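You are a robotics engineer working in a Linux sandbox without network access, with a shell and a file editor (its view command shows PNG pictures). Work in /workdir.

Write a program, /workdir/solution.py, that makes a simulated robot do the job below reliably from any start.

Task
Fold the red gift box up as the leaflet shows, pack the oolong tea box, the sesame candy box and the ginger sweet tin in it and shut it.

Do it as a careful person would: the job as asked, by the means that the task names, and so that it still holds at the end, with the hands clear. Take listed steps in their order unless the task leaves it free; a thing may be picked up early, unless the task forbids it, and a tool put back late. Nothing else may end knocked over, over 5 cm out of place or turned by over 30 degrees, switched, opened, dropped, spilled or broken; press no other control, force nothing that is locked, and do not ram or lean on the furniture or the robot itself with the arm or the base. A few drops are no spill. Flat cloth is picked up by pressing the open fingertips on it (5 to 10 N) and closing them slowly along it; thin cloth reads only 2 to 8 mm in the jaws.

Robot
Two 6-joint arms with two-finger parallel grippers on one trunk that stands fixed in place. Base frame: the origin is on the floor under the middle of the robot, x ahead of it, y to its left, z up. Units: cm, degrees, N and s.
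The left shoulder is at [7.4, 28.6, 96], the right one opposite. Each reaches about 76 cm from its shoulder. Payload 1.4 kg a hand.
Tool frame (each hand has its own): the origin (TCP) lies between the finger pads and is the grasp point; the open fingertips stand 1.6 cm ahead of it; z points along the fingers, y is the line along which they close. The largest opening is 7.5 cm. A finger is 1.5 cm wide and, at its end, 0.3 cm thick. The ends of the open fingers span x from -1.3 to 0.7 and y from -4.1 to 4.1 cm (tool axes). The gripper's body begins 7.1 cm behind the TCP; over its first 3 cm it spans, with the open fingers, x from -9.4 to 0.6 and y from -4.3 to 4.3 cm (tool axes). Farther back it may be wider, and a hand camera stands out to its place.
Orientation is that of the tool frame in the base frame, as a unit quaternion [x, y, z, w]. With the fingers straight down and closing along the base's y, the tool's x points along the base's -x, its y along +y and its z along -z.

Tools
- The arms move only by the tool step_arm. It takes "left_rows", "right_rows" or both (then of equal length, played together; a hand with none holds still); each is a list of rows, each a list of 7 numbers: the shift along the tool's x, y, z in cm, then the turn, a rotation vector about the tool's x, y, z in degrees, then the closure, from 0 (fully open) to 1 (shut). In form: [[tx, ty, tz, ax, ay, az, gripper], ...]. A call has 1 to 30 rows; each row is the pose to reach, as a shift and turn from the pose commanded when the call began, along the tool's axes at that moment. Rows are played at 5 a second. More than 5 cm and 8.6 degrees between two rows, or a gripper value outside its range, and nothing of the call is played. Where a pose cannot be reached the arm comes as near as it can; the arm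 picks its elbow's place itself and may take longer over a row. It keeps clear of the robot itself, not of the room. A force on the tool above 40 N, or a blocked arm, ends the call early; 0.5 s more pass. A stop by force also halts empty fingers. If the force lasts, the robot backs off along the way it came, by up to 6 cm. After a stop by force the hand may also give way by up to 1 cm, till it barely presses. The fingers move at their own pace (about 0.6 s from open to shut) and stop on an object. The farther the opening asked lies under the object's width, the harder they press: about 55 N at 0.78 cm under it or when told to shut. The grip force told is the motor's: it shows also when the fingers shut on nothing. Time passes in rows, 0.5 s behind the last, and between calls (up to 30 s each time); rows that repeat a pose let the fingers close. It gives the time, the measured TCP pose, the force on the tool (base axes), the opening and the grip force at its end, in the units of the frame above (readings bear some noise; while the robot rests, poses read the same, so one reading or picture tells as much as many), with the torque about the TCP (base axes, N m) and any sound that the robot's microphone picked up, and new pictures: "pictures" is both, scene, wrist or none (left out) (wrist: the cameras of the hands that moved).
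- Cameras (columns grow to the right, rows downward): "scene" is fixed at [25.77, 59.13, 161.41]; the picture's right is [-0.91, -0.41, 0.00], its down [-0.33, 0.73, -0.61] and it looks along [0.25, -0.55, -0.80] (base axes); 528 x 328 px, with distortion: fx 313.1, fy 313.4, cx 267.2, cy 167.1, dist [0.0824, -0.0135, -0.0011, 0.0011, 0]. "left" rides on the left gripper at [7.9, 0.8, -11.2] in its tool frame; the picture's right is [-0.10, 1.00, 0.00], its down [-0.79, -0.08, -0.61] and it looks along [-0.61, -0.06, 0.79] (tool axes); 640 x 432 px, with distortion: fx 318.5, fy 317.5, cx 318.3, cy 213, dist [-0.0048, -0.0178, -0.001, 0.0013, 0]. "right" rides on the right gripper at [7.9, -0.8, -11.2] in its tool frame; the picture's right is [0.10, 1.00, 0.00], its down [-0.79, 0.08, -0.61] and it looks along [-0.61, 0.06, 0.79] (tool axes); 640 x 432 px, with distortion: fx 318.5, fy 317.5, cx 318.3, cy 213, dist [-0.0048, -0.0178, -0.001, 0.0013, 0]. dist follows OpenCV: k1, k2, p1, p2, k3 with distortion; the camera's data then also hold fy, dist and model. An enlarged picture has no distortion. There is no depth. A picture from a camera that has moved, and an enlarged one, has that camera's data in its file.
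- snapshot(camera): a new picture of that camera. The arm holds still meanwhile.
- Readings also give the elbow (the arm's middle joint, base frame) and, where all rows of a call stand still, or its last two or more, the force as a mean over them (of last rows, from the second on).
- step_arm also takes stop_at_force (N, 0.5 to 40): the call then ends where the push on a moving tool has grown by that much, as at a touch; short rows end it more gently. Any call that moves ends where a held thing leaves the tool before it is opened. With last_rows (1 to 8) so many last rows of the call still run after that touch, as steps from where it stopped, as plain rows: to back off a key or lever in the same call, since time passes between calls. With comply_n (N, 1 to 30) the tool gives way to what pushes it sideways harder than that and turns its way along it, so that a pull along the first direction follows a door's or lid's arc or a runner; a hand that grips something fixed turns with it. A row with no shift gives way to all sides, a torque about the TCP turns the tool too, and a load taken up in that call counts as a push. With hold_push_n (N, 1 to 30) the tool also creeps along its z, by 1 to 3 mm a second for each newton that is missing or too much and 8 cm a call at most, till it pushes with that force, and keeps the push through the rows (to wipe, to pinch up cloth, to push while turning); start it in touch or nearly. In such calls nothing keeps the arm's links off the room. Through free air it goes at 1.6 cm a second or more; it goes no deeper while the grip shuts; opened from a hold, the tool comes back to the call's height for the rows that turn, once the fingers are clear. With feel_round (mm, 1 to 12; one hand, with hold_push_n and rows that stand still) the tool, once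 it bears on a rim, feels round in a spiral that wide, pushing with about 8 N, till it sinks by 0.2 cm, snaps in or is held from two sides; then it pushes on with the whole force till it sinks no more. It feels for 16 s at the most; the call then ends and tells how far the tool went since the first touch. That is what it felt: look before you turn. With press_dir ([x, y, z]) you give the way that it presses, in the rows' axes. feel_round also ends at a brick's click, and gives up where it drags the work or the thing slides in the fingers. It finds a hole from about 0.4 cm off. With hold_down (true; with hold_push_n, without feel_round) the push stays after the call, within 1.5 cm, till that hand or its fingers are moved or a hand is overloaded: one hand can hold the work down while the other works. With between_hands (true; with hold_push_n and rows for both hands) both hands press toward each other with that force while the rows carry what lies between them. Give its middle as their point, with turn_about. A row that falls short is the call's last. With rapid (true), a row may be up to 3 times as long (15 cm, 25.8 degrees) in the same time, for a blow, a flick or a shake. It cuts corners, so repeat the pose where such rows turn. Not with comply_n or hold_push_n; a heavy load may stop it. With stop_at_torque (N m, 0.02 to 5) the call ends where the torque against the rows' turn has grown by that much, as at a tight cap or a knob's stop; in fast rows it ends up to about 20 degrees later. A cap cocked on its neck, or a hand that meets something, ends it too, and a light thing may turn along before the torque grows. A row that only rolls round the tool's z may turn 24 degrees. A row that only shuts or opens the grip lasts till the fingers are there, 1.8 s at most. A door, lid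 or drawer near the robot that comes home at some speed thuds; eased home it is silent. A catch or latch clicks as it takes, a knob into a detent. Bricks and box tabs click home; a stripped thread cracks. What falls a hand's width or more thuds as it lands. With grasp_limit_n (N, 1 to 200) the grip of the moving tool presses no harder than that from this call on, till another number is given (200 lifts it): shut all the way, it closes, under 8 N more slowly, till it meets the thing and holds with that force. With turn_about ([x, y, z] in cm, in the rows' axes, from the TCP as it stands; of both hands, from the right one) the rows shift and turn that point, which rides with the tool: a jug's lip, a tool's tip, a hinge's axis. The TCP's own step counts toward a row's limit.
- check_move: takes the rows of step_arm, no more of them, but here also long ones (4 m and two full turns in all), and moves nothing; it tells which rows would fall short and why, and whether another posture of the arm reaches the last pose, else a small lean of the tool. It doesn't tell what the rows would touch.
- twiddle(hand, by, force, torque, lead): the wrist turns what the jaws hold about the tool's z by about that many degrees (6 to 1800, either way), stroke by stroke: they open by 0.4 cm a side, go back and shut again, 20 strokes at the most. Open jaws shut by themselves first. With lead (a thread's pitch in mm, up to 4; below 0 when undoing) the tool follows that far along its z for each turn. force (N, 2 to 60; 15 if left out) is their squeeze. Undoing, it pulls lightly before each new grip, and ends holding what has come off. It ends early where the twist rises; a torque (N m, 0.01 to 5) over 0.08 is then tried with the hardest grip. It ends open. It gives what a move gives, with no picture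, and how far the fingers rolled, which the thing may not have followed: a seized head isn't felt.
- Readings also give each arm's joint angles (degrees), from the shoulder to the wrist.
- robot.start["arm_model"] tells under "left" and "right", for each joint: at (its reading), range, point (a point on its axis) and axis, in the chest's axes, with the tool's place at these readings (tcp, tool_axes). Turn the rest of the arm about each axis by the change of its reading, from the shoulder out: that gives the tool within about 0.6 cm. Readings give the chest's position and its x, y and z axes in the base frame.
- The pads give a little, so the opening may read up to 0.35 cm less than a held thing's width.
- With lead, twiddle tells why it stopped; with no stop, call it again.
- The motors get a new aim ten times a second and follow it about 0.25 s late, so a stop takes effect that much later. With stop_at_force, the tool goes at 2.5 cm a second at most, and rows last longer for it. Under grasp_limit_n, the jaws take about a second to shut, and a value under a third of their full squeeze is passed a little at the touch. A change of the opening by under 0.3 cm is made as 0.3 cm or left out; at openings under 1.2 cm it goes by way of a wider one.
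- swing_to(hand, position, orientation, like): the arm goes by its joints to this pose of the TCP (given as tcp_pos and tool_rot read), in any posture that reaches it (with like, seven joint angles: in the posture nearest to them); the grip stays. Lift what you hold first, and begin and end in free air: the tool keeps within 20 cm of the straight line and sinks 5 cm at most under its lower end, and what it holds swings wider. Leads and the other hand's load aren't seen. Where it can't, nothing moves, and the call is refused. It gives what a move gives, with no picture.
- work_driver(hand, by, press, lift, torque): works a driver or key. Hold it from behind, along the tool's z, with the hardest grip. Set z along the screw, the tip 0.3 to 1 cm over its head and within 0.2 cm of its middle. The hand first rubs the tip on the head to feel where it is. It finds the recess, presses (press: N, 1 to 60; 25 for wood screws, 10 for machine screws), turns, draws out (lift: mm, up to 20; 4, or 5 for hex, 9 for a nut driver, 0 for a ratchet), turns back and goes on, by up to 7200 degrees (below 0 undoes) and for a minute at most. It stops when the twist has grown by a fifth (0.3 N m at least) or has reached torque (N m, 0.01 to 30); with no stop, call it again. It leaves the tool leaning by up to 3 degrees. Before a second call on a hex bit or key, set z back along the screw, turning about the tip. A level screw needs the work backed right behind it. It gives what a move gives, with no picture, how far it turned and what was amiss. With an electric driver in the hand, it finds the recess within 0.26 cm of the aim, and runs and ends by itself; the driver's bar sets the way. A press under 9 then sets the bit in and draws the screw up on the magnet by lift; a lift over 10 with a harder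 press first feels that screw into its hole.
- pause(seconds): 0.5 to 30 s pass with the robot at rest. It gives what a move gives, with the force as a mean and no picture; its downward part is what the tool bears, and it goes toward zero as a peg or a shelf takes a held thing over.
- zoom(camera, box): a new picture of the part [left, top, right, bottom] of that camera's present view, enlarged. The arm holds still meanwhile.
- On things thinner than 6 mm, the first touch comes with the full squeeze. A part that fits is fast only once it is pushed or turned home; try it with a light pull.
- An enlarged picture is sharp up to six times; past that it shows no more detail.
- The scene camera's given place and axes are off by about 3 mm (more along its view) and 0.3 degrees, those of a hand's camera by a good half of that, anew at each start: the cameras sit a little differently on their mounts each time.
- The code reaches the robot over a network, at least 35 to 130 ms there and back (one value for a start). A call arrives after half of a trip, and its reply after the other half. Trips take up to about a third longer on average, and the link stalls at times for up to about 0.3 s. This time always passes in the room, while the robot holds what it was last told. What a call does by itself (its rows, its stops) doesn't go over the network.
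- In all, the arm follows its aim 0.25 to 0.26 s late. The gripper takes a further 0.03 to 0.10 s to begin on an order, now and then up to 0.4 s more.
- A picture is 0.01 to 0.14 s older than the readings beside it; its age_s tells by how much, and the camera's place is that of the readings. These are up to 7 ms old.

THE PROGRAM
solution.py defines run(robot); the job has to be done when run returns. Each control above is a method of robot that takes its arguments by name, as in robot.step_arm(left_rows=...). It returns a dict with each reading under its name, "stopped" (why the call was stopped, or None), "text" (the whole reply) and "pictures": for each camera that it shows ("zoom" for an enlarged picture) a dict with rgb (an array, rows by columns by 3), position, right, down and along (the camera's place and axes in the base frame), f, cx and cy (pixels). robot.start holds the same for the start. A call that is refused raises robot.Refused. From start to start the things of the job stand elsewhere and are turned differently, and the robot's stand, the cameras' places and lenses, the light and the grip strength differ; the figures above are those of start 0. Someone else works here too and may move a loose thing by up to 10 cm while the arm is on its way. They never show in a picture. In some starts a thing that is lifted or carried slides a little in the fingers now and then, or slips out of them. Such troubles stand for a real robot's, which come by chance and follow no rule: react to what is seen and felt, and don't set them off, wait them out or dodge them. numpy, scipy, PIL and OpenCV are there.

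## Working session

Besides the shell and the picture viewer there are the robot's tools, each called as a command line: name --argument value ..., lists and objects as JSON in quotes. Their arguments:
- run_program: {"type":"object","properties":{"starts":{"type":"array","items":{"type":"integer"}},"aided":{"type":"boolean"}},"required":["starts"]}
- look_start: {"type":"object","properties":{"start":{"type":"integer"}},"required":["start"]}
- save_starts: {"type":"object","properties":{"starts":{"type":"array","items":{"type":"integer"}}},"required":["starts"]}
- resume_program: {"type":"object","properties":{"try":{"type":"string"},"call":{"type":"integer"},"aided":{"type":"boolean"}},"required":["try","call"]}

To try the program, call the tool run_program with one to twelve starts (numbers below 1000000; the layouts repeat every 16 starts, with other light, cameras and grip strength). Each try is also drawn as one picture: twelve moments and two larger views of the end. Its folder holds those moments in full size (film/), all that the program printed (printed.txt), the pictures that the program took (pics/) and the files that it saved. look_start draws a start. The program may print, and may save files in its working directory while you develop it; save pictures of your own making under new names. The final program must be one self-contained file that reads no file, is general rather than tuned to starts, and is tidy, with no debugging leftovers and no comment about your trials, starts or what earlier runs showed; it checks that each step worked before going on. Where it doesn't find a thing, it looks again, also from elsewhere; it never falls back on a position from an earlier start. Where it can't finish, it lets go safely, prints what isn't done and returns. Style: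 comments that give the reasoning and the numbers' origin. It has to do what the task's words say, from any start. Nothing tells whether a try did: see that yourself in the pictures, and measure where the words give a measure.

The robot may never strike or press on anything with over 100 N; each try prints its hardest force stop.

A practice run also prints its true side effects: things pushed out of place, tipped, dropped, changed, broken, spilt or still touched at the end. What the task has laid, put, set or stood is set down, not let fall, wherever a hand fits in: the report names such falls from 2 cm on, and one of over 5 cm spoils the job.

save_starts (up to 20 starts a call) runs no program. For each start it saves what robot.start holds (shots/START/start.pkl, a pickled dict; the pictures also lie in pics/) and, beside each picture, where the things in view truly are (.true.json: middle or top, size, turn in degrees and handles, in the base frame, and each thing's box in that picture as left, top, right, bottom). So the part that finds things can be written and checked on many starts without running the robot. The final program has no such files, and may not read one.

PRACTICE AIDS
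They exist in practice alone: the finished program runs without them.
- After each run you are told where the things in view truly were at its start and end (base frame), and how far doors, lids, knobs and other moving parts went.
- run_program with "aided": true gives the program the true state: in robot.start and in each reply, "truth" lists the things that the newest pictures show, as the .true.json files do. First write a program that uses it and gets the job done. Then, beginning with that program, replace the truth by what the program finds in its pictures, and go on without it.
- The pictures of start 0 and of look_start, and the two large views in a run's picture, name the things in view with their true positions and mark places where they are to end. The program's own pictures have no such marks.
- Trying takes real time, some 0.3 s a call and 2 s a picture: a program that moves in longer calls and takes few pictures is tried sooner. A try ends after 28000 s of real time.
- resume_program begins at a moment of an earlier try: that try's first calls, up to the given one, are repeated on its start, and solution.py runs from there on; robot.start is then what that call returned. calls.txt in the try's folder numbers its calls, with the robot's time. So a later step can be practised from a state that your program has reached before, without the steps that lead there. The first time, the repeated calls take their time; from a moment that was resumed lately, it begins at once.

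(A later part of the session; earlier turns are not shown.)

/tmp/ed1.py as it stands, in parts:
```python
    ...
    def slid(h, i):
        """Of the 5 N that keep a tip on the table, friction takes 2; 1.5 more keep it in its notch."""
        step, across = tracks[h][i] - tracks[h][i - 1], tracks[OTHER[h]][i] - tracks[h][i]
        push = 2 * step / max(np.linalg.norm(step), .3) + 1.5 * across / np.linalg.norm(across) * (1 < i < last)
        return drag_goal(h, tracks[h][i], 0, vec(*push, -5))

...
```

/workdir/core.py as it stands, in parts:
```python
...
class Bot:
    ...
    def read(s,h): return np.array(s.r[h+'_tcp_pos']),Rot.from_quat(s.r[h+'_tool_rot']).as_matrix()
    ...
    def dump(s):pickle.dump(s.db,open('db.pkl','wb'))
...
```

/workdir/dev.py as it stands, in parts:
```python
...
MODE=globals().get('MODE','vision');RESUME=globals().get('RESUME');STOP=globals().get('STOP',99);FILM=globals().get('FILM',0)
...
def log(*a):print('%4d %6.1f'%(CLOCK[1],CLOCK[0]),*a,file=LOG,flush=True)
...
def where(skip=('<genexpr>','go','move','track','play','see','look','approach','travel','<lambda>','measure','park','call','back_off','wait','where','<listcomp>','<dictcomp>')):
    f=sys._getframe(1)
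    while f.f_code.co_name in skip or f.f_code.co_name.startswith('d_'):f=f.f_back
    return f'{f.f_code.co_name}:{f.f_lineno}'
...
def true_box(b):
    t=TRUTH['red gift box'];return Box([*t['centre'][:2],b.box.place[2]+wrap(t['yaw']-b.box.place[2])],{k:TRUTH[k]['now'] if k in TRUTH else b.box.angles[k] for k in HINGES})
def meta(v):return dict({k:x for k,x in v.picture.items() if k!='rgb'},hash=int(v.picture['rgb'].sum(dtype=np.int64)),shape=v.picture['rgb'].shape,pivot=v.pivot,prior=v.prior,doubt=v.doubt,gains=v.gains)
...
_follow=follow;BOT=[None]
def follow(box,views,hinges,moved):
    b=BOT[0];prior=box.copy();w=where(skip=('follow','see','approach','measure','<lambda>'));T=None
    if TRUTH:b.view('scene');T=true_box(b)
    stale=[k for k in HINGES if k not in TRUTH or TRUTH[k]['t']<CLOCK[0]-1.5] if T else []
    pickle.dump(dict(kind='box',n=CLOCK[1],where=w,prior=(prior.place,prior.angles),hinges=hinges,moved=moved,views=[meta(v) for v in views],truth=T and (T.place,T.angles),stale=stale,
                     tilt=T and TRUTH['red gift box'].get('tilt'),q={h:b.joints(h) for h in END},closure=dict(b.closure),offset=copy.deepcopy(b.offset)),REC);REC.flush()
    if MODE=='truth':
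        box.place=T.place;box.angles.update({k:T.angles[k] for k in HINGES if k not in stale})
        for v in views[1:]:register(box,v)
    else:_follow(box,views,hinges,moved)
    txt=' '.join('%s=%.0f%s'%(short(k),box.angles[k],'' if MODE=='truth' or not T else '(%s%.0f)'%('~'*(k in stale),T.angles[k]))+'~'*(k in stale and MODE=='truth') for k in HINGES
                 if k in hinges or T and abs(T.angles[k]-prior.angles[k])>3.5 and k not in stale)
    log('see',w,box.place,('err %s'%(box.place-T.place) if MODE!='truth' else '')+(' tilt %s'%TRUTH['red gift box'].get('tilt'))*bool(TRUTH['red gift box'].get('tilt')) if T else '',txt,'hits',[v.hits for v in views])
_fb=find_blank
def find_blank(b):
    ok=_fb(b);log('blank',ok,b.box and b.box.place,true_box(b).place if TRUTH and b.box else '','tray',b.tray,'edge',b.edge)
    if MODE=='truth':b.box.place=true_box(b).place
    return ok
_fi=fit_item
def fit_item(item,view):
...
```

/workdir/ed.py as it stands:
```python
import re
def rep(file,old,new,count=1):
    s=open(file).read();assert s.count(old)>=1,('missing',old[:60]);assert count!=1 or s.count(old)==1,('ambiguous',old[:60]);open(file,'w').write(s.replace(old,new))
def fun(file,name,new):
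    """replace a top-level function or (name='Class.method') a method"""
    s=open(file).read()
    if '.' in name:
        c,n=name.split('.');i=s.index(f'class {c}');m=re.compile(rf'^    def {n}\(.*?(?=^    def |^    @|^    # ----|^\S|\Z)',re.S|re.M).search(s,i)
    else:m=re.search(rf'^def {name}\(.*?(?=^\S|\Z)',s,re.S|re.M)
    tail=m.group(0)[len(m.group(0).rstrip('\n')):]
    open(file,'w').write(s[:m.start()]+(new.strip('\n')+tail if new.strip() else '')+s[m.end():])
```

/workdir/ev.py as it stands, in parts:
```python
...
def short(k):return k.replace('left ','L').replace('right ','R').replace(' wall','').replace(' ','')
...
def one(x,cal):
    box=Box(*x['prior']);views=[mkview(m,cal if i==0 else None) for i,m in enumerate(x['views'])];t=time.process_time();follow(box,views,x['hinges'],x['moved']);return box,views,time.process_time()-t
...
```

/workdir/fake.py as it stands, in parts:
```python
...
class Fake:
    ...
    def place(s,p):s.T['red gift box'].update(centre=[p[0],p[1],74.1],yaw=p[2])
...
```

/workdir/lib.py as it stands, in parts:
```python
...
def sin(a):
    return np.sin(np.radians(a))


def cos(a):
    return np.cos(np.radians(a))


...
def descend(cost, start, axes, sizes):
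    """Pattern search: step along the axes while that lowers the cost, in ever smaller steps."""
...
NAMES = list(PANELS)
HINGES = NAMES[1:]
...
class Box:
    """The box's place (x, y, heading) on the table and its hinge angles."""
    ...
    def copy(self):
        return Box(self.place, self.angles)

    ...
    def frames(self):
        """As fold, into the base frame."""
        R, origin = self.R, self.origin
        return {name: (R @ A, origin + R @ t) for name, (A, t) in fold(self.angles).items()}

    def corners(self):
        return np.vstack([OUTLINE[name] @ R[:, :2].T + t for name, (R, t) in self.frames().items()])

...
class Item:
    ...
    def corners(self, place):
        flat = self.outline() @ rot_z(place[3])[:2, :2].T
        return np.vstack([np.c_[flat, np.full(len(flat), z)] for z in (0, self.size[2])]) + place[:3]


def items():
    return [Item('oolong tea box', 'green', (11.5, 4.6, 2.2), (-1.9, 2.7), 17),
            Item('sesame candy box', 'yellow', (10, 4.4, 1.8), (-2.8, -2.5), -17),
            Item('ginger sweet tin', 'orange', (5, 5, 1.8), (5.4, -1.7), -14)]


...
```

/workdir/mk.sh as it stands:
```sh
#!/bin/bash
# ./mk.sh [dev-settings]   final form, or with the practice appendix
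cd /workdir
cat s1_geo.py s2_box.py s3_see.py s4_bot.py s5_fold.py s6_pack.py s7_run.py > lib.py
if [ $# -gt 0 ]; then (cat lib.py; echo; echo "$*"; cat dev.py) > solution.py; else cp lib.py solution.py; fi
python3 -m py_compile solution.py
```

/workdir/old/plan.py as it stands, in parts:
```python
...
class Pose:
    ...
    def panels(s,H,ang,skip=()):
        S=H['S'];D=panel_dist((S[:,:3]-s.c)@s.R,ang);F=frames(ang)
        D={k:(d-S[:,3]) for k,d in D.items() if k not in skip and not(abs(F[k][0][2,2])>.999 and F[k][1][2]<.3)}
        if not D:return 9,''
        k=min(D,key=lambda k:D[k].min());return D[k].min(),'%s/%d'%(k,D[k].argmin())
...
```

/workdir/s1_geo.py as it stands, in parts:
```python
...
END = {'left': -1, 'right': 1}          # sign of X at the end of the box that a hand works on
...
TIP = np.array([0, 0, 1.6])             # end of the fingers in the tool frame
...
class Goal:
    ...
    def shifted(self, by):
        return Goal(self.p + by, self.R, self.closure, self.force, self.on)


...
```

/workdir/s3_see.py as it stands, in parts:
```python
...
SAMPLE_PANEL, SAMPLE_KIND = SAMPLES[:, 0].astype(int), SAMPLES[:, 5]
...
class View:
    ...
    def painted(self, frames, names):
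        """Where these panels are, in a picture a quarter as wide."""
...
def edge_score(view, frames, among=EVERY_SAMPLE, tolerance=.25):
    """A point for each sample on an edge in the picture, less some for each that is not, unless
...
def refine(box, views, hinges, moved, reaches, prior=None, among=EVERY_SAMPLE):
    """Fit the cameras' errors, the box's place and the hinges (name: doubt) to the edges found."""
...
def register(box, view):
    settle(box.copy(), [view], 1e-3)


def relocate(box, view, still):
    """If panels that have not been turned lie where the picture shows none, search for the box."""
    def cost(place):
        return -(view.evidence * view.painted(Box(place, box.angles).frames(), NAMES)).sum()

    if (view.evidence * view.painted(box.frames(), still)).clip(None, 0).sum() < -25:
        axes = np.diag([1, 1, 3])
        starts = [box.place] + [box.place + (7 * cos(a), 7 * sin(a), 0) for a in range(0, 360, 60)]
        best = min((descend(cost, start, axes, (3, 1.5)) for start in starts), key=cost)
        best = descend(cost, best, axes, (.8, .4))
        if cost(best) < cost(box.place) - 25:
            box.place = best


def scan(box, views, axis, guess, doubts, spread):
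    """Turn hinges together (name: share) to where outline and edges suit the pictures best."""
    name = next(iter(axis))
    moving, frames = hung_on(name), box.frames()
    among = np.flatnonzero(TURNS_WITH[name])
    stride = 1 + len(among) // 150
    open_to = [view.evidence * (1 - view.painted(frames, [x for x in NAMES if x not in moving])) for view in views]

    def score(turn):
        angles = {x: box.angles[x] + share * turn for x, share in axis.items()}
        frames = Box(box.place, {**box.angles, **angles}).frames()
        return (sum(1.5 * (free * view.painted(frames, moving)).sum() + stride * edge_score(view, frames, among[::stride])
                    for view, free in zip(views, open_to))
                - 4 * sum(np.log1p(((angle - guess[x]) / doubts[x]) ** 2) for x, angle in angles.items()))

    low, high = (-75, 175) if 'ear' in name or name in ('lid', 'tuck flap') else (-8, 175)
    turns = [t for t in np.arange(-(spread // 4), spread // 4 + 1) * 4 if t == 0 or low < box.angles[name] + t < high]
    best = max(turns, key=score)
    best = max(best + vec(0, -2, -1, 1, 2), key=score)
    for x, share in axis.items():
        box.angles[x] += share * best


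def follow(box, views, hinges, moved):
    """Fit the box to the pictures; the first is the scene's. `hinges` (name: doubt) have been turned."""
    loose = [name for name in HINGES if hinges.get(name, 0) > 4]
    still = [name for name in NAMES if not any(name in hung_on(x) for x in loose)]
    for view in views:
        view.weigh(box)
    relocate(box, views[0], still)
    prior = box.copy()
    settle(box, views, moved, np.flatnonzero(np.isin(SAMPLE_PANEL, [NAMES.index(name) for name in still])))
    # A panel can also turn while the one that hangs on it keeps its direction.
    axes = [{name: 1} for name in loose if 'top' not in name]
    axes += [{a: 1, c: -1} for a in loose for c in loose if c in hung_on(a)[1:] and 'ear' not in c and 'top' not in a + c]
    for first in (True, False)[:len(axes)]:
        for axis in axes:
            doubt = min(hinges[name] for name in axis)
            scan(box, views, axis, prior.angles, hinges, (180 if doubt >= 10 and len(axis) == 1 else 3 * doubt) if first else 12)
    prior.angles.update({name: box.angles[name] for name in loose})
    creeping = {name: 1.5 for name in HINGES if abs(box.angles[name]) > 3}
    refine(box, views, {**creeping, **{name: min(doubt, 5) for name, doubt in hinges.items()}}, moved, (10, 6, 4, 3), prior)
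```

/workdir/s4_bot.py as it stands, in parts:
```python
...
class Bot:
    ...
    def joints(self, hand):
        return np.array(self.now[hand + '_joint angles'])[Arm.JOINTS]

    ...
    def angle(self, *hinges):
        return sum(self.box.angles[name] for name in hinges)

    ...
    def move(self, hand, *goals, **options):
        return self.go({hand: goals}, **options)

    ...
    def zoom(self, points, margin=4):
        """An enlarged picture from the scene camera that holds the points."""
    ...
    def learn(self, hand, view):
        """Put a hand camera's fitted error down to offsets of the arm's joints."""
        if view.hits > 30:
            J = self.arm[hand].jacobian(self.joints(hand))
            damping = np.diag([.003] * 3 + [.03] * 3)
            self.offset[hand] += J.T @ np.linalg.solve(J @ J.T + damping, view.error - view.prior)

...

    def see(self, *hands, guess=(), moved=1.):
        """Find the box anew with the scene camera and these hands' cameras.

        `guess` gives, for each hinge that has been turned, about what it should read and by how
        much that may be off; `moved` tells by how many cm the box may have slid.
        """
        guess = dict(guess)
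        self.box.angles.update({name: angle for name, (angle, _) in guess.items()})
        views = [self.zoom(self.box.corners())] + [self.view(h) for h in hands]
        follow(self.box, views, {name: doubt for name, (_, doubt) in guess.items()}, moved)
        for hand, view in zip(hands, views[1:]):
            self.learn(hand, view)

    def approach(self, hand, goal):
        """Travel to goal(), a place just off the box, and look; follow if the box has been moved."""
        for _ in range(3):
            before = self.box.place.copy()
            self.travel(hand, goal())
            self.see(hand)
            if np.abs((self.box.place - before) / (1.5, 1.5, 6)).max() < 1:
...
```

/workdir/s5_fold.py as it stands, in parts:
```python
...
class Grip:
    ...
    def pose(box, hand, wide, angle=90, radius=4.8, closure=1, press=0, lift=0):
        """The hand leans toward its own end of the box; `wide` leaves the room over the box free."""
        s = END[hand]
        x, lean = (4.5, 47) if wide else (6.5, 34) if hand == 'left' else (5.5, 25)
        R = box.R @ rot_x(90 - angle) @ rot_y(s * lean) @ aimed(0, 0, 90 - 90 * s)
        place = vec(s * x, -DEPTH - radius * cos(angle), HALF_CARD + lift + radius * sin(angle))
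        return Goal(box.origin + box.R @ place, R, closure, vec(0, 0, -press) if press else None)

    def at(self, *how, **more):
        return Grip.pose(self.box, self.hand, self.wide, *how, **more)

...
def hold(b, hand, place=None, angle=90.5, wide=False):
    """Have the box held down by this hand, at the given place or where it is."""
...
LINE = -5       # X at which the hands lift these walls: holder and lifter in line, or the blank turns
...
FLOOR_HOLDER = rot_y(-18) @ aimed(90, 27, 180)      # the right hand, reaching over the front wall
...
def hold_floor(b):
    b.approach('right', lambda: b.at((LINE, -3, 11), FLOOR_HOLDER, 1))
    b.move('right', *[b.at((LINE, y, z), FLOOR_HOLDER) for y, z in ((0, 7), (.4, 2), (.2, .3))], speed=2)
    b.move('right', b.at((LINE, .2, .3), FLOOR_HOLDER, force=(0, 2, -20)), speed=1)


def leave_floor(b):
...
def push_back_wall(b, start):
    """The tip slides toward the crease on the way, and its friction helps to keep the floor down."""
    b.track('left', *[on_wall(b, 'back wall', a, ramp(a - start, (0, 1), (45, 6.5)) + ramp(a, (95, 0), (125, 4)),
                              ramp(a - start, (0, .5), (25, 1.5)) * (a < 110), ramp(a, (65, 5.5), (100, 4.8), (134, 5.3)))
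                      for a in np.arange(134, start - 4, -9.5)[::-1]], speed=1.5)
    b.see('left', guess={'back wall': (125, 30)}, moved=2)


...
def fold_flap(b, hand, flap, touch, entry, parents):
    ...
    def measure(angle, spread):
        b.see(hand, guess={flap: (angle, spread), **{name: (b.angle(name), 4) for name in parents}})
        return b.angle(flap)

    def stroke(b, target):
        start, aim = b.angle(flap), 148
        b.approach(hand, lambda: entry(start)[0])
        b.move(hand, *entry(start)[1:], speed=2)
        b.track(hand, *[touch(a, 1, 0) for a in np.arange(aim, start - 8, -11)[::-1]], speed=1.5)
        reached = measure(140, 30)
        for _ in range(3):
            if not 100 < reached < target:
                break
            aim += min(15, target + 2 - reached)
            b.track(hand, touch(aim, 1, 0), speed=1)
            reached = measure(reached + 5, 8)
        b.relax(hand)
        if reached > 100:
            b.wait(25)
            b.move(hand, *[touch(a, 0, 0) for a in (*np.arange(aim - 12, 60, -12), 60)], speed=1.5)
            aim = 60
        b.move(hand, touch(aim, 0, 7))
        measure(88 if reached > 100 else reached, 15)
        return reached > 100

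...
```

```bash
cd /workdir && cat > /tmp/e1.py <<'EOF'
from ed import *
fun('s3_see.py','settle','''def creeping(box, doubt, names=HINGES):
    """Folded card never keeps its angle exactly."""
    return {name: doubt for name in names if abs(box.angles.get(name, 0)) > 3}


def settle(box, views, moved, names=NAMES):
    """Fit the box's place and the cameras' errors to these panels. A wide search can fasten on
    wrong edges, so what it finds counts only if it explains more of the pictures than a narrow one."""
    among = np.flatnonzero(np.isin(SAMPLE_PANEL, [NAMES.index(name) for name in names]))
    errors, hinges, tried = [view.error.copy() for view in views], creeping(box, 2, names), []
    for reaches in ((8, 5, 3, 3), (32, 20, 12, 7, 4, 3)):
        trial = box.copy()
        for view, error in zip(views, errors):
            view.error = error.copy()
        refine(trial, views, hinges, moved, reaches, among=among)
        strayed = np.concatenate([(view.error - view.prior) / view.doubt for view in views]
                                 + [[(trial.angles[name] - box.angles[name]) / 4 for name in hinges]])
        score = sum(edge_score(view, trial.frames(), among, .1) for view in views) - 3 * strayed @ strayed
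        tried.append((score, trial, [(view.error, view.hits) for view in views]))
    _, best, fits = max(tried, key=lambda t: t[0])
    box.place, box.angles = best.place, best.angles
    for view, fit in zip(views, fits):
        view.error, view.hits = fit
''')
rep('s3_see.py',"settle(box, views, moved, np.flatnonzero(np.isin(SAMPLE_PANEL, [NAMES.index(name) for name in still])))","settle(box, views, moved, still)")
rep('s3_see.py',"""    creeping = {name: 1.5 for name in HINGES if abs(box.angles[name]) > 3}
    refine(box, views, {**creeping, **{name: min(doubt, 5) for name, doubt in hinges.items()}}, moved, (10, 6, 4, 3), prior)
""","""    doubts = {**creeping(box, 1.5), **{name: min(doubt, 5) for name, doubt in hinges.items()}}
    refine(box, views, doubts, moved, (10, 6, 4, 3), prior)
""")
fun('s4_bot.py','Bot.see','''    def see(self, *hands, guess=(), moved=1.):
        """Find the box anew with the scene camera and these hands' cameras.

        `guess` gives, for each hinge that has been turned, about what it should read and by how
        much that may be off; `moved` tells by how many cm the box may have slid. The hand that
        holds the box looks into it too, but its offsets stay as they were when it took hold.
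        """
        guess = dict(guess)
        holder = [self.grip.hand] if self.grip and guess and self.grip.hand not in hands else []
        for _ in range(2):      # a box that has been moved far may lie partly outside the zoom
            before = self.box.place.copy()
            self.box.angles.update({name: angle for name, (angle, _) in guess.items()})
            views = [self.zoom(self.box.corners())] + [self.view(h) for h in (*hands, *holder)]
            follow(self.box, views, {name: doubt for name, (_, doubt) in guess.items()}, moved)
            if np.abs((self.box.place - before) / (3, 3, 12)).max() < 1:
                break
        for hand, view in zip(hands, views[1:]):
            self.learn(hand, view)
''')
rep('s5_fold.py',"""    b.move('right', b.at((LINE, .2, .3), FLOOR_HOLDER, force=(0, 2, -20)), speed=1)
""","""    b.move('right', b.at((LINE, .2, .3), FLOOR_HOLDER, force=(0, 2, -20)), speed=1)
    b.see(guess={'front wall': (b.angle('front wall') - 5, 7)})     # the hand leans on it a little
""")
rep('s5_fold.py',"""    def stroke(b, target):
""","""    def at_tip():
        p, R = b.pose(hand)
        tips = {a: goal.p + goal.R @ TIP for a in range(20, 170, 4) for goal in [touch(a, 0, 0)]}
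        return min(tips, key=lambda a: np.linalg.norm(tips[a] - p - R @ TIP))

    def stroke(b, target):
""")
rep('s5_fold.py',"reached = measure(140, 30)","reached = measure(at_tip() - 3, 30)")
rep('s5_fold.py',"        b.move(hand, touch(aim, 0, 7))\n","        b.move(hand, touch(aim, 0, 7), touch(aim, 0, 8).shifted((0, 0, 4)))\n")
s=open('dev.py').read()
a=s.index("def follow(box,views,hinges,moved):");c=s.index("_fb=find_blank")
s=s[:a]+'''BIAS=[np.zeros(3)]
def follow(box,views,hinges,moved):
    b=BOT[0];prior=box.copy();w=where(skip=('follow','see','approach','measure','<lambda>'));T=None
    def old():return [k for k in HINGES if k not in TRUTH or TRUTH[k]['t']<CLOCK[0]-1.5]
    if TRUTH:
        if TRUTH['red gift box']['t']<CLOCK[0]-1.5 or any(k in hinges or abs(prior.angles[k])>3 and k not in LOCKED for k in old()):b.view('scene')
        T=true_box(b)
    stale=old() if T else []
    pickle.dump(dict(kind='box',mode=MODE,n=CLOCK[1],where=w,prior=(prior.place,prior.angles),hinges=hinges,moved=moved,views=[meta(v) for v in views],truth=T and (T.place,T.angles),stale=stale,
                     tilt=T and TRUTH['red gift box'].get('tilt'),q={h:b.joints(h) for h in END},closure=dict(b.closure),offset=copy.deepcopy(b.offset)),REC);REC.flush()
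    if MODE=='truth':
        box.place=T.place;box.angles.update({k:T.angles[k] for k in HINGES if k not in stale})
        for v in views[1:]:register(box,v)
    else:_follow(box,views,hinges,moved)
    txt=' '.join('%s=%.0f%s'%(short(k),box.angles[k],'' if MODE=='truth' or not T else '(%s%.0f)'%('~'*(k in stale),T.angles[k]))+'~'*(k in stale and MODE=='truth') for k in HINGES
                 if k in hinges or T and abs(T.angles[k]-box.angles[k])>3.5 and k not in stale or abs(box.angles[k]-prior.angles[k])>3.5)
    log('see',w,box.place,('err %s'%(box.place-T.place-BIAS[0]) if MODE!='truth' else '')+(' tilt %s'%TRUTH['red gift box'].get('tilt'))*bool(TRUTH['red gift box'].get('tilt')) if T else '',txt,'hits',[v.hits for v in views])
    if MODE=='hybrid':
        e={k:box.angles[k]-T.angles[k] for k in HINGES if k not in stale}
        for h in END:
            if h+' inner wall' in e:e[h+' inner wall']+=e.pop(h+' wall top',0)
        bad=[k for k in e if abs(e[k])>(12 if 'inner' in k or 'tuck' in k or 'top' in k else 8)];far=np.abs((box.place-T.place-BIAS[0])/(1.3,1.3,4)).max()>1
        if bad or far:
            log('MISS',w,'place'*far,*['%s %.0f(%.0f)'%(short(k),box.angles[k],T.angles[k]) for k in bad])
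            box.angles.update({k:T.angles[k] for k in HINGES if k not in stale})
            if far:box.place=T.place+BIAS[0]
            for v in views[1:]:v.error=v.prior.copy();register(box,v)
LOCKED=[k for k in HINGES if 'ear' in k or 'top' in k or 'inner' in k or 'outer' in k]
'''+s[c:]
s=s.replace("    if MODE=='truth':b.box.place=true_box(b).place\n","    if MODE=='truth':b.box.place=true_box(b).place\n    elif TRUTH and ok:BIAS[0]=np.clip(b.box.place-true_box(b).place,-1,1)\n")
s=s.replace("MODE=='truth':\n        for k,v in tr.items()","MODE!='vision':\n        for k,v in tr.items()")
open('dev.py','w').write(s)
EOF
python3 /tmp/e1.py && grep -n "def shifted" -A4 s1_geo.py && ./mk.sh && (time python3 ev.py '076*' '075_start0' 2>&1 | tail -40)
```

```text
130:    def shifted(self, by):
131-        return Goal(self.p + by, self.R, self.closure, self.force, self.on)
132-
133-
134-# ------------------------------------------------------------------------------------- the arms
076s0 92 fold_front [0.  0.  0.4] Lfrontear -1-7(g-8) [240, 182] [0.5]
076s15 203 fold_front [ 0.1  0.1 -0.1] Lfrontear 0-10(g-8) [334, 134] [0.2]
076s15 303 overfold_b [ 0.   0.1 -0.6] Rbackear -18-9(g-12) [217, 45] [0.3]
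076s15 308 overfold_b [ 0.1  0.1 -0.5] Rbackear -25+7(g-18) [225, 48] [0.2]
076s15 333 fold_back [-0.   0.1 -0.2] Lbackear -29+7(g-20) [289, 44] [0.1]
076s15 484 end_wall [ 0.1  0.  -0.5] Rinner 46-16(g65) [294, 186] [0.3]
076s15 502 roll_side [-0.  -0.  -0.4] Router* 0+35(g35) Rinner* 46+20(g46) [250, 60] [0.1]
076s3 32 lift_front [-0.  0. -0.]  [267, 136] [1.1]
076s3 198 fold_back [ 0.1 -0.   0.2] front* 82+11(g97) [316, 1] [0.2]
076s6 127 lift_lid [0.  0.1 0.3] front* 73+12(g86) [198, 131] [0.3]
076s6 251 overfold_b [0.1 0.  0.5] Rbackear -17+7(g-12) [232, 44] [0.2]
076s6 256 overfold_b [0.1 0.  0.4] Rbackear -25+8(g-17) [231, 52] [0.1]
076s6 261 overfold_b [0.  0.  0.5] Rbackear -31+7(g-25) [235, 50] [0.2]
076s6 320 stroke [ 0.1 -0.1 -0.2] Rbackear 68+80(g140) [252, 17] [0.4]
076s6 324 stroke [ 0.1 -0.1 -0.2] Rbackear 68-10(g68) [262, 7] [0.6]
076s6 328 stroke [ 0.1 -0.1 -0.3]  [266, 69] [1.1]
076s6 369 stroke [ 0.  -0.   0.3] Rfrontear 142+7(g140) [267, 56] [0.5]
076s6 373 stroke [ 0.  -0.   0.2] Rfrontear 156-8(g147) [267, 70] [0.3]
076s6 423 roll_side [ 0.  0. -0.]  [274, 49] [1.5]
076s6 444 roll_side [ 0.  -0.  -0.2]  [259, 190] [1.]
076s6 452 stand_back [-0.  -0.1 -0.4] Rinner* 44+21(g65) [249, 85] [0.6]
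076s6 466 roll_side [-0.1 -0.  -0.2] Rinner* 44+21(g44) [270, 58] [1.]
076s6 534 end_wall [ 0.  -0.1  0.6] Rinner 42-19(g65) [267, 195] [0.3]
075s0 104 overfold_w [ 0.1 -0.  -0.6] front 142+14(g143) Lfrontear -14-8(g-22) Rfrontear -14-5(g-22) [226, 148] [0.3]
075s0 126 fold_front [ 0.1 -0.  -0.7] Lfrontear -28+8(g-20) [252, 174] [0.5]
075s0 207 overfold_w [ 0.   0.1 -0.6] back 86+90(g143) Lbackear 0-17(g-22) Rbackear 0-22(g-22) [94, 9] [0.9]
075s0 215 fold_back [ 0.1  0.  -0.5] Lbackear 0-20(g-20) [245, 22] [0.3]
075s0 250 overfold_w [-0.   0.1  0. ] back 88+90(g143) Lbackear 0-22(g-22) Rbackear 0-22(g-22) [127, 10] [0.9]
28 bad of 127 dt mean 0.37 max 0.8
lift_fron front 5 +1.5/1.6; fold_fron front 6 -1.8/2.8; fold_fron Lfrontear 6 -0.5/8.3; fold_fron Rfrontear 6 -0.3/1.4; lift_lid back 5 -0.1/0.5; lift_lid lid 5 -0.3/0.7; lift_lid tuckflap 5 +0.5/0.7; turn_page back 5 -0.4/1.0; turn_page lid 5 -0.4/1.9; turn_page tuckflap 5 +1.1/1.5; fold_back back 15 -1.3/1.5; push_back back 2 +0.8/1.0; overfold_ back 8 +0.6/85.5; overfold_ lid 6 -0.8/3.4; overfold_ Lbackear 8 -2.1/16.5; overfold_ Rbackear 8 +5.5/21.3; fold_back lid 6 +0.9/1.7; fold_back front 2 -2.6/2.8; fold_back Lbackear 6 +1.3/10.0; fold_back Rbackear 3 +1.1/1.9; stroke Rbackear 7 -0.9/17.2; stroke back 7 -0.5/0.7; stroke Rfrontear 6 -1.2/7.1; lift_side Router 2 -1.0/1.0; lift_side Rinner 2 +1.6/1.7; stand_bac back 8 -0.7/1.2; roll_side Router 8 -1.3/1.6; roll_side Rinner 8 +0.9/1.0; end_wall Rinner 2 -17.4/18.5; end_wall Router 7 -2.6/2.8; overfold_ front 2 +6.7/12.3; overfold_ Lfrontear 2 -3.6/6.5; overfold_ Rfrontear 2 -2.1/4.4
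real	0m26.731s
user	0m50.735s
sys	0m0.322s
```

```bash
cd /workdir && python3 - <<'EOF'
from ed import *
rep('s3_see.py',"(180 if doubt >= 10 and len(axis) == 1 else 3 * doubt)","(180 if doubt >= 7 and len(axis) == 1 else 3 * doubt)")
EOF
./mk.sh && cat dry.py | head -70; (time python3 ev.py '074*' '075*' 2>&1 | tail -45 | cut -c1-220)
```

```text
"""kinematics-only dry run of lib.py: python3 dry.py STARTS"""
import json,pickle,sys,time
import lib
from lib import *
np.set_printoptions(precision=1,suppress=True,linewidth=200)
class Fake:
    class Refused(Exception):pass
    def __init__(s,n):
        s.start=pickle.load(open(f'/workdir/shots/{n}/start.pkl','rb'));T=s.T={}
        for c in('scene','left','right'):
            for t in json.load(open(f'/workdir/shots/{n}/pics/000_{c}.true.json'))['things']:T[t['name']]=t
        s.r=dict(s.start);s.n=s.rows=s.pics=s.t=0;s.told={};s.q={h:np.array(s.r[h+'_joint angles'])[Arm.JOINTS] for h in END};s.g=dict.fromkeys(END,0);s.w=.2
    def step_arm(s,left_rows=None,right_rows=None,**kw):
        b=s.b;rows={h:x for h,x in(('left',left_rows),('right',right_rows)) if x};cmd=dict(b.command);w=np.zeros(6)+99;s.n+=1;F=b.box.frames() if b.box else {}
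        n=len(list(rows.values())[0]);assert n<=30;s.t+=n/5+.6
        for i in range(n):
            for h in rows:
                r=np.array(rows[h][i]);p,R=b.command[h];new=(p+R@r[:3],R@from_vector(r[3:6]))
                assert np.linalg.norm(new[0]-cmd[h][0])<5 and np.linalg.norm(to_vector(new[1].T@cmd[h][1]))<8.6
                cmd[h]=new;s.g[h]=r[6];s.q[h]=b.arm[h].inverse(*new,s.q[h])[0]
            if i%2 and i<n-1:continue
            S={h:b.arm[h].spheres(s.q[h],s.g[h]) for h in END}
            for h in rows:
                a=b.arm[h];free=b.goal[h].raw
                w=np.minimum(w,[s.q[h][2]-14,np.minimum(s.q[h]-a.low,a.high-s.q[h]).min()-3,sphere_gap(S['left'],S['right'])-1,trunk_gap(S[h])-.3,
                   panel_gap(F,S[h])+.3 if free else 9,tray_gap(b.tray,S[h][np.r_[4:10,14:len(S[h])]] if s.packing else S[h])+1.5*s.packing if b.tray is not None else 9])
        if w.min()<0:
            f=sys._getframe(1)
            while f.f_code.co_name in('go','move','park','track','travel','play','approach'):f=f.f_back
            k=f'{f.f_code.co_name}:{f.f_lineno}'+''.join(h[0] for h in rows);s.told[k]=np.minimum(s.told.get(k,99),w)
        s.r=dict(s.r,text='click',stopped=None)
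        for h in END:
            p,R=cmd[h];q=s.q[h];g=b.goal.get(h)
            if g is not None and g.force is not None:p,R=g.p,g.R;q=b.arm[h].inverse(p,R,q)[0]
            s.r.update({h+'_tcp_pos':list(p),h+'_tool_rot':list(Rotation.from_matrix(R).as_quat()),h+'_joint angles':list(np.insert(q,2,0)),h+'_width':max(s.w,7.5*(1-s.g[h]))})
        return s.r
    def pause(s,seconds):s.t+=seconds;return s.r
def main(n):
    F=Fake(n);b=F.b=Bot(F);t=F.T['red gift box'];tr=F.T.get('gift tray') or F.T['sesame candy box'];F.packing=0
    def survey(b):b.park('left','right');b.box=Box([*t['centre'][:2],t['yaw']]);b.tray=vec(*tr['centre'][:2],tr['yaw']);b.edge=[21.5,16.5,21.5,20.5,22.5,22.5,21.5,22.5,16.5,21.5,17.5,27.5,31.5,21.5,17.5,21.5][n]
    def see(*hands,guess=(),moved=1):
        F.pics+=1+len(hands)
        for k,(a,_) in dict(guess).items():b.box.angles[k]={140:150,141:150,120:134}.get(a,a)
        if 'left back ear' in guess and b.angle('back wall')>140:b.box.angles.update({h+' back ear':-63 for h in END})
        if 'tuck flap' in guess and guess['tuck flap'][0]==58:b.box.angles['lid']=-11
    def look(h):F.pics+=1
    def tracks(b,goal):
        T=_t(b,goal);d0,d1=[T['left'][i]-T['right'][i] for i in(1,-2)];a=wrap(np.degrees(np.arctan2(*d1[::-1])-np.arctan2(*d0[::-1])))
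        F.next=vec(*T['left'][-2]+rot_z(a)[:2,:2]@(b.box.place[:2]-T['left'][1]),b.box.place[2]+a);return T
    def fb(b):b.box.place=F.next;F.drags+=1;F.pics+=4;return True
    def fi(b,it):x=F.T[it.name];it.place=vec(*x['centre'][:2],74.4,x['yaw']);F.w=it.size[1];F.packing=1
    F.drags=0;lib.survey=survey;b.see=see;b.look=look;lib.drag_tracks=tracks;lib.find_blank=fb;lib.find_item=fi;lib.fit_item=lambda *a:True;b.view=lambda c:0
    out=[];bp=b.best_place;b.best_place=lambda *a:out.append(bp(*a)) or out[-1];plans=[];lib.plan_grasp=lambda *a:plans.append(_pg(*a)) or plans[-1];t0=time.process_time()
    for what,step,*a in job():
        if step is fold_wing:F.w=.2;F.packing=0
        try:step(b,*a)
        except Stuck as e:print('STUCK',what,e);break
    print(n,'calls',F.n,'pics',F.pics,'t %.0f'%F.t,'cpu %.0f'%(time.process_time()-t0),'drags',F.drags,*out,[tuple(int(x) for x in p) for p in plans])
    print('   ','; '.join(k+' '+' '.join('%s%.1f'%(nm,x) for nm,x in zip(('elbow','limit','arms','trunk','panel','tray'),w) if x<0) for k,w in F.told.items()))
_t=drag_tracks;_pg=plan_grasp
for n in sys.argv[1:]:main(int(n))
074s0 84 overfold_w [-0.1  0.   0.6] front 139+17(g143) Lfrontear -8-14(g-22) [224, 139] [0.5]
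074s0 89 overfold_w [-0.1  0.   0.6] Lfrontear -15-7(g-22) [247, 135] [0.1]
074s0 181 overfold_w [-0.  -0.2  0.4] back 86+67(g143) Lbackear 0-18(g-22) Rbackear 0-22(g-22) [86, 4] [0.5]
074s0 186 overfold_w [ 0.2 -0.1 -0.4] back 91+84(g143) Lbackear 0-21(g-22) Rbackear 0-20(g-22) [126, 11] [0.9]
074s0 212 fold_back [-0.1 -0.1 -0.1] Lbackear 0-20(g-20) [259, 19] [0.4]
074s0 323 fold_back [ 0.  -0.1  0.6] Lbackear -0-17(g-20) [272, 0] [0.]
074s15 72 overfold_w [ 0.  -0.1 -0.1] Lfrontear -11-11(g-22) [307, 129] [0.3]
074s15 161 overfold_w [-0.   0.1 -0.4] Lbackear -6-20(g-22) Rbackear -6-19(g-22) [198, 41] [0.3]
074s15 166 overfold_w [-0.   0.1 -0.4] Lbackear -15-12(g-22) Rbackear -15-16(g-22) [189, 34] [0.2]
074s15 281 stroke [ 0.  -0.  -0.6] Rfrontear 90-8(g88) [237, 120] [0.4]
074s15 345 end_wall [ 0.  -0.1 -0.6] Rinner 70-18(g65) [171, 146] [0.2]
074s15 349 roll_side [ 0.1 -0.1 -0.5] Router* 0+35(g35) Rinner* 70+22(g70) [146, 56] [0.4]
074s15 365 end_wall [ 0.  -0.1 -0.7] Rinner 70-19(g65) [176, 147] [0.2]
074s15 385 end_wall [ 0.  -0.1 -0.8] Rinner 70-19(g65) [163, 137] [0.3]
074s15 405 end_wall [ 0.  -0.1  0.1] Rinner 70-19(g65) [166, 146] [0.2]
074s4 159 overfold_w [-0.   0.1 -0.5] front 142-18(g143) Lfrontear -16-8(g-22) Rfrontear -16+6(g-22) [255, 132] [0.2]
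074s4 245 overfold_w [-0.  -0.  -0.3] Lbackear -6-17(g-22) [156, 44] [0.6]
074s4 250 overfold_w [-0.  -0.  -0.4] Lbackear -16-8(g-22) [151, 48] [0.2]
074s4 277 fold_back [0.  0.1 0.2] Lbackear -28+9(g-20) [261, 42] [0.6]
074s4 316 stroke [  2.6   0.  -10. ] back 80+12(g92) Rbackear 142-24(g140) [61, 0] [0.]
074s4 320 stroke [-0.   0.2  0.2] Rbackear 153-7(g147) [276, 4] [0.1]
074s4 421 roll_side [ 0.  -0.   0.1] Router 0+9(g88) Rinner 56-17(g90) [153, 50] [0.5]
074s4 429 roll_side [ 0.1 -0.1  0.2] Rinner* 56+30(g65) [80, 111] [0.7]
074s4 485 roll_side [ 0.1  0.  -0. ] Rinner 50-7(g90) [114, 51] [0.3]
075s0 104 overfold_w [ 0.1 -0.  -0.6] front 142+14(g143) Lfrontear -14-8(g-22) Rfrontear -14-5(g-22) [226, 148] [0.3]
075s0 126 fold_front [ 0.1 -0.  -0.7] Lfrontear -28+8(g-20) [252, 174] [0.5]
075s0 207 overfold_w [ 0.   0.1 -0.6] back 86+90(g143) Lbackear 0-17(g-22) Rbackear 0-22(g-22) [94, 9] [0.9]
075s0 215 fold_back [ 0.1  0.  -0.5] Lbackear 0-20(g-20) [245, 22] [0.3]
075s0 250 overfold_w [-0.   0.1  0. ] back 88+90(g143) Lbackear 0-22(g-22) Rbackear 0-22(g-22) [127, 10] [0.9]
075s1 125 overfold_w [ 0.  -0.1 -0.3] front 138+7(g143) Lfrontear -7-13(g-22) Rfrontear -7-15(g-22) [234, 111] [0.3]
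075s1 130 overfold_w [ 0.  -0.1 -0.2] Lfrontear -15-7(g-22) Rfrontear -15-7(g-22) [232, 114] [0.2]
075s1 231 overfold_w [-0.1 -0.1 -0.2] back 137+7(g143) Lbackear -3-23(g-22) Rbackear -3+5(g-22) [91, 32] [0.5]
075s1 236 overfold_w [-0.1 -0.1 -0.3] Lbackear -8-11(g-22) [89, 28] [0.7]
075s1 265 fold_back [-0.   0.   0.1] Lbackear -38+18(g-20) [226, 1] [0.2]
075s1 272 __init__ [-0.   0.   0.2]  [265, 85] [1.2]
075s1 309 stroke [-0.   0.1  0.5] Rbackear 152-7(g145) [279, 1] [0.]
075s1 431 end_wall [-0.  0. -0.] Rinner 53-19(g65) [236, 113] [0.1]
075s1 436 roll_side [-0.   0.1 -0.1] Rinner* 53+22(g53) [189, 133] [0.6]
075s1 471 end_wall [-0. -0. -0.] Rinner 49-19(g65) [220, 110] [0.1]
075s1 513 end_wall [-0.   0.1 -0.1] Rinner 46-18(g65) [239, 115] [0.1]
88 bad of 336 dt mean 0.39 max 0.7
lift_fron front 11 +0.7/1.8; overfold_ front 22 -0.7/13.3; overfold_ Lfrontear 22 -6.1/10.4; overfold_ Rfrontear 22 -0.0/7.0; fold_fron front 11 -1.4/2.4; fold_fron Lfrontear 11 +1.7/15.3; fold_fron Rfrontear 11 +0.3/1.4
real	1m12.596s
user	2m18.817s
sys	0m0.639s
```

```bash
cd /workdir && python3 ev.py -d 3 420 074_start4 316 074_start15 345 074_start0 186 2>&1 | cut -c1-330
```

```text
316 stroke:1429 [  2.6   0.  -10. ] {'Rbackear': (118, 142), 'back': (92, 80)} [(0, array([0., 0., 0., 0., 0., 0.]))]
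345 end_wall:1665 [ 0.  -0.1 -0.6] {'Router': (-3, 0), 'Rwalltop': (21, 0), 'Rinner': (52, 70)} [(146, array([-0.2,  0.1, -0.2,  0.3, -0.2, -0.6]))]
186 overfold_wall:1231 [ 0.2 -0.1 -0.4] {'back': (175, 91), 'Lbackear': (-21, 0), 'Rbackear': (-20, 0)} [(11, array([-0.2,  0.9, -0.3,  0.1, -0.1, -0.5]))]
```

View /workdir/v.png

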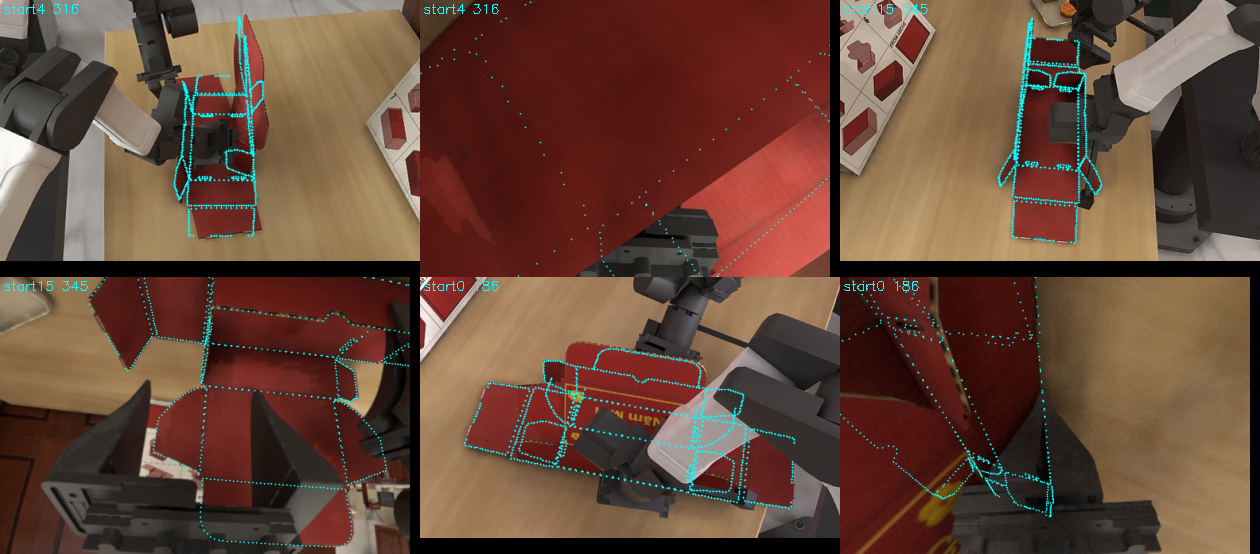

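```bash
cd /workdir && cat > /tmp/e2.py <<'EOF'
from ed import *
fun('s3_see.py','settle','''def settle(box, views, moved, names=NAMES, elsewhere=()):
    """Fit the box's place and the cameras' errors to these panels. A wide search can fasten on
    wrong edges, so what it finds counts only if it explains more of the pictures than a narrow one."""
    among = np.flatnonzero(np.isin(SAMPLE_PANEL, [NAMES.index(name) for name in names]))
    errors, hinges, tried = [view.error.copy() for view in views], creeping(box, 2, names), []
    narrow, wide = (8, 5, 3, 3), (32, 20, 12, 7, 4, 3)
    for place, reaches in ((box.place, narrow), (box.place, wide), *[(place, wide[1:]) for place in elsewhere]):
        trial = Box(place, box.angles)
        for view, error in zip(views, errors):
            view.error = error.copy()
        refine(trial, views, hinges, moved, reaches, among=among)
        strayed = np.concatenate([(view.error - view.prior) / view.doubt for view in views]
                                 + [[(trial.angles[name] - box.angles[name]) / 4 for name in hinges]])
        score = sum(edge_score(view, trial.frames(), among, .1) for view in views) - 3 * strayed @ strayed
        score -= 5 * np.log1p((((trial.place - box.place) / (1, 1, 3) / max(moved, 1)) ** 2).sum())
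        tried.append((score, trial, [(view.error, view.hits) for view in views]))
    _, best, fits = max(tried, key=lambda t: t[0])
    box.place, box.angles = best.place, best.angles
    for view, fit in zip(views, fits):
        view.error, view.hits = fit
''')
fun('s3_see.py','relocate','''def other_places(box, view, still):
    """If panels that have not been turned lie where the picture shows none, the box may have been
    moved: gives the place at which its outline suits the picture better, if there is one."""
    def cost(place):
        return -(view.evidence * view.painted(Box(place, box.angles).frames(), NAMES)).sum()

    missing = -(view.evidence * view.painted(box.frames(), still)).clip(None, 0).sum()
    if missing < 6:
        return []
    axes = np.diag([1, 1, 3])
    starts = [box.place] + [box.place + (7 * cos(a), 7 * sin(a), 0) for a in range(0, 360, 60) if missing > 20]
    best = min((descend(cost, start, axes, (3, 1.5)) for start in starts), key=cost)
    best = descend(cost, best, axes, (.8, .4))
    return [best] if cost(best) < cost(box.place) - 8 else []
''')
rep('s3_see.py',"""    relocate(box, views[0], still)
    prior = box.copy()
    settle(box, views, moved, still)
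""","""    guess = dict(box.angles)
    settle(box, views, moved, still, other_places(box, views[0], still))
""")
rep('s3_see.py',"scan(box, views, axis, prior.angles, hinges, (180 if doubt >= 7 and len(axis) == 1 else 3 * doubt) if first else 12)",
 "scan(box, views, axis, guess, hinges, (180 if doubt >= 7 else 3 * doubt) if first else 12)")
rep('s3_see.py',"    prior.angles.update({name: box.angles[name] for name in loose})\n","    prior = Box(box.place, {**guess, **{name: box.angles[name] for name in loose}})\n")
rep('s3_see.py',"""    low, high = (-75, 175) if 'ear' in name or name in ('lid', 'tuck flap') else (-8, 175)
    turns = [t for t in np.arange(-(spread // 4), spread // 4 + 1) * 4 if t == 0 or low < box.angles[name] + t < high]
""","""    def possible(turn):
        return all((-75 if 'ear' in x or x in ('lid', 'tuck flap') else -8) < box.angles[x] + share * turn < 170
                   for x, share in axis.items())

    turns = [turn for turn in np.arange(-(spread // 4), spread // 4 + 1) * 4 if turn == 0 or possible(turn)]
""")
rep('s5_fold.py',"b.see('left', guess={'back wall': (125, 30)}, moved=2)","b.see('left', guess={'back wall': (125, 30), 'lid': (b.angle('lid'), 10)}, moved=2)")
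EOF
python3 /tmp/e2.py && ./mk.sh && (time TOL=8 N=60 python3 ev.py '074_start4' '076*' 2>&1 | tail -45 | cut -c1-200)
```

```text
074s4 159 overfold_w [-0.   0.1 -0.5] front 142-18(g143) Lfrontear -16-9(g-22) [255, 132] [0.1]
074s4 245 overfold_w [-0.  -0.  -0.3] Lbackear -6-17(g-22) [157, 42] [0.6]
074s4 277 fold_back [0.  0.1 0.2] Lbackear -28+9(g-20) [261, 42] [0.6]
074s4 429 roll_side [ 0.1 -0.1  0.2] Rinner* 56+30(g65) [80, 110] [0.7]
076s15 203 fold_front [ 0.1  0.1 -0.1] Lfrontear 0-10(g-8) [334, 134] [0.2]
076s15 303 overfold_b [ 0.   0.1 -0.6] Rbackear -18-9(g-12) [217, 44] [0.3]
076s15 333 fold_back [-0.   0.1 -0.2] lid -12+154(g-8) [227, 51] [0.3]
076s15 484 end_wall [ 0.1  0.  -0.5] Rinner 46-16(g65) [294, 187] [0.3]
076s15 502 roll_side [-0.  -0.  -0.4] Router* 0+34(g35) Rinner* 46+19(g46) [254, 64] [0.1]
076s3 32 lift_front [-0.  0. -0.]  [267, 136] [1.1]
076s3 198 fold_back [ 0.1 -0.   0.2] front* 82+11(g97) [315, 8] [0.2]
076s6 127 lift_lid [0.  0.1 0.3] front* 73+12(g86) [198, 131] [0.3]
076s6 256 overfold_b [0.1 0.  0.4] Rbackear -25+8(g-17) [231, 52] [0.1]
076s6 281 fold_back [0.  0.  0.4] lid -13+122(g-8) [189, 42] [0.3]
076s6 320 stroke [ 0.1 -0.1 -0.2] Rbackear 68+80(g140) [252, 17] [0.4]
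076s6 324 stroke [ 0.1 -0.1 -0.2] Rbackear 68-10(g68) [262, 7] [0.6]
076s6 328 stroke [ 0.1 -0.1 -0.3]  [266, 69] [1.1]
076s6 373 stroke [ 0.  -0.   0.2] Rfrontear 156-8(g147) [267, 70] [0.3]
076s6 423 roll_side [ 0.  0. -0.]  [274, 49] [1.5]
076s6 444 roll_side [ 0.  -0.  -0.2]  [259, 190] [1.]
076s6 452 stand_back [-0.  -0.1 -0.4] Rinner* 44+21(g65) [249, 86] [0.6]
076s6 466 roll_side [-0.1 -0.  -0.2] Rinner* 44+21(g44) [270, 58] [1.]
076s6 534 end_wall [ 0.  -0.1  0.6] Rinner 42-19(g65) [267, 195] [0.3]
23 bad of 147 dt mean 0.40 max 1.0
lift_fron front 5 +0.7/1.6; overfold_ front 2 -8.3/15.3; overfold_ Lfrontear 2 -2.7/7.7; overfold_ Rfrontear 2 +3.4/4.9; fold_fron front 6 -1.8/2.8; fold_fron Lfrontear 6 -0.5/7.7; fold_fron Rfrontear
real	0m39.595s
user	1m2.348s
sys	0m0.160s
```

```bash
cd /workdir && python3 ev.py -d 2 500 076_start15 333 076_start6 281 2>&1 | cut -c1-330
```

```text
333 fold_back:1445 [-0.   0.1 -0.2] {'back': (90, 91), 'lid': (142, -12), 'front': (75, 78), 'Lbackear': (-25, -29), 'Rbackear': (-27, -29)} [(51, array([-0.2,  0.3, -0.1, -0.7, -1. , -0.7]))]
281 fold_back:1445 [0.  0.  0.4] {'back': (90, 90), 'lid': (109, -13), 'front': (80, 85), 'Lbackear': (-28, -29), 'Rbackear': (-28, -29)} [(42, array([-0.3,  0.2, -0. , -1.4, -0. , -0.4]))]
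```

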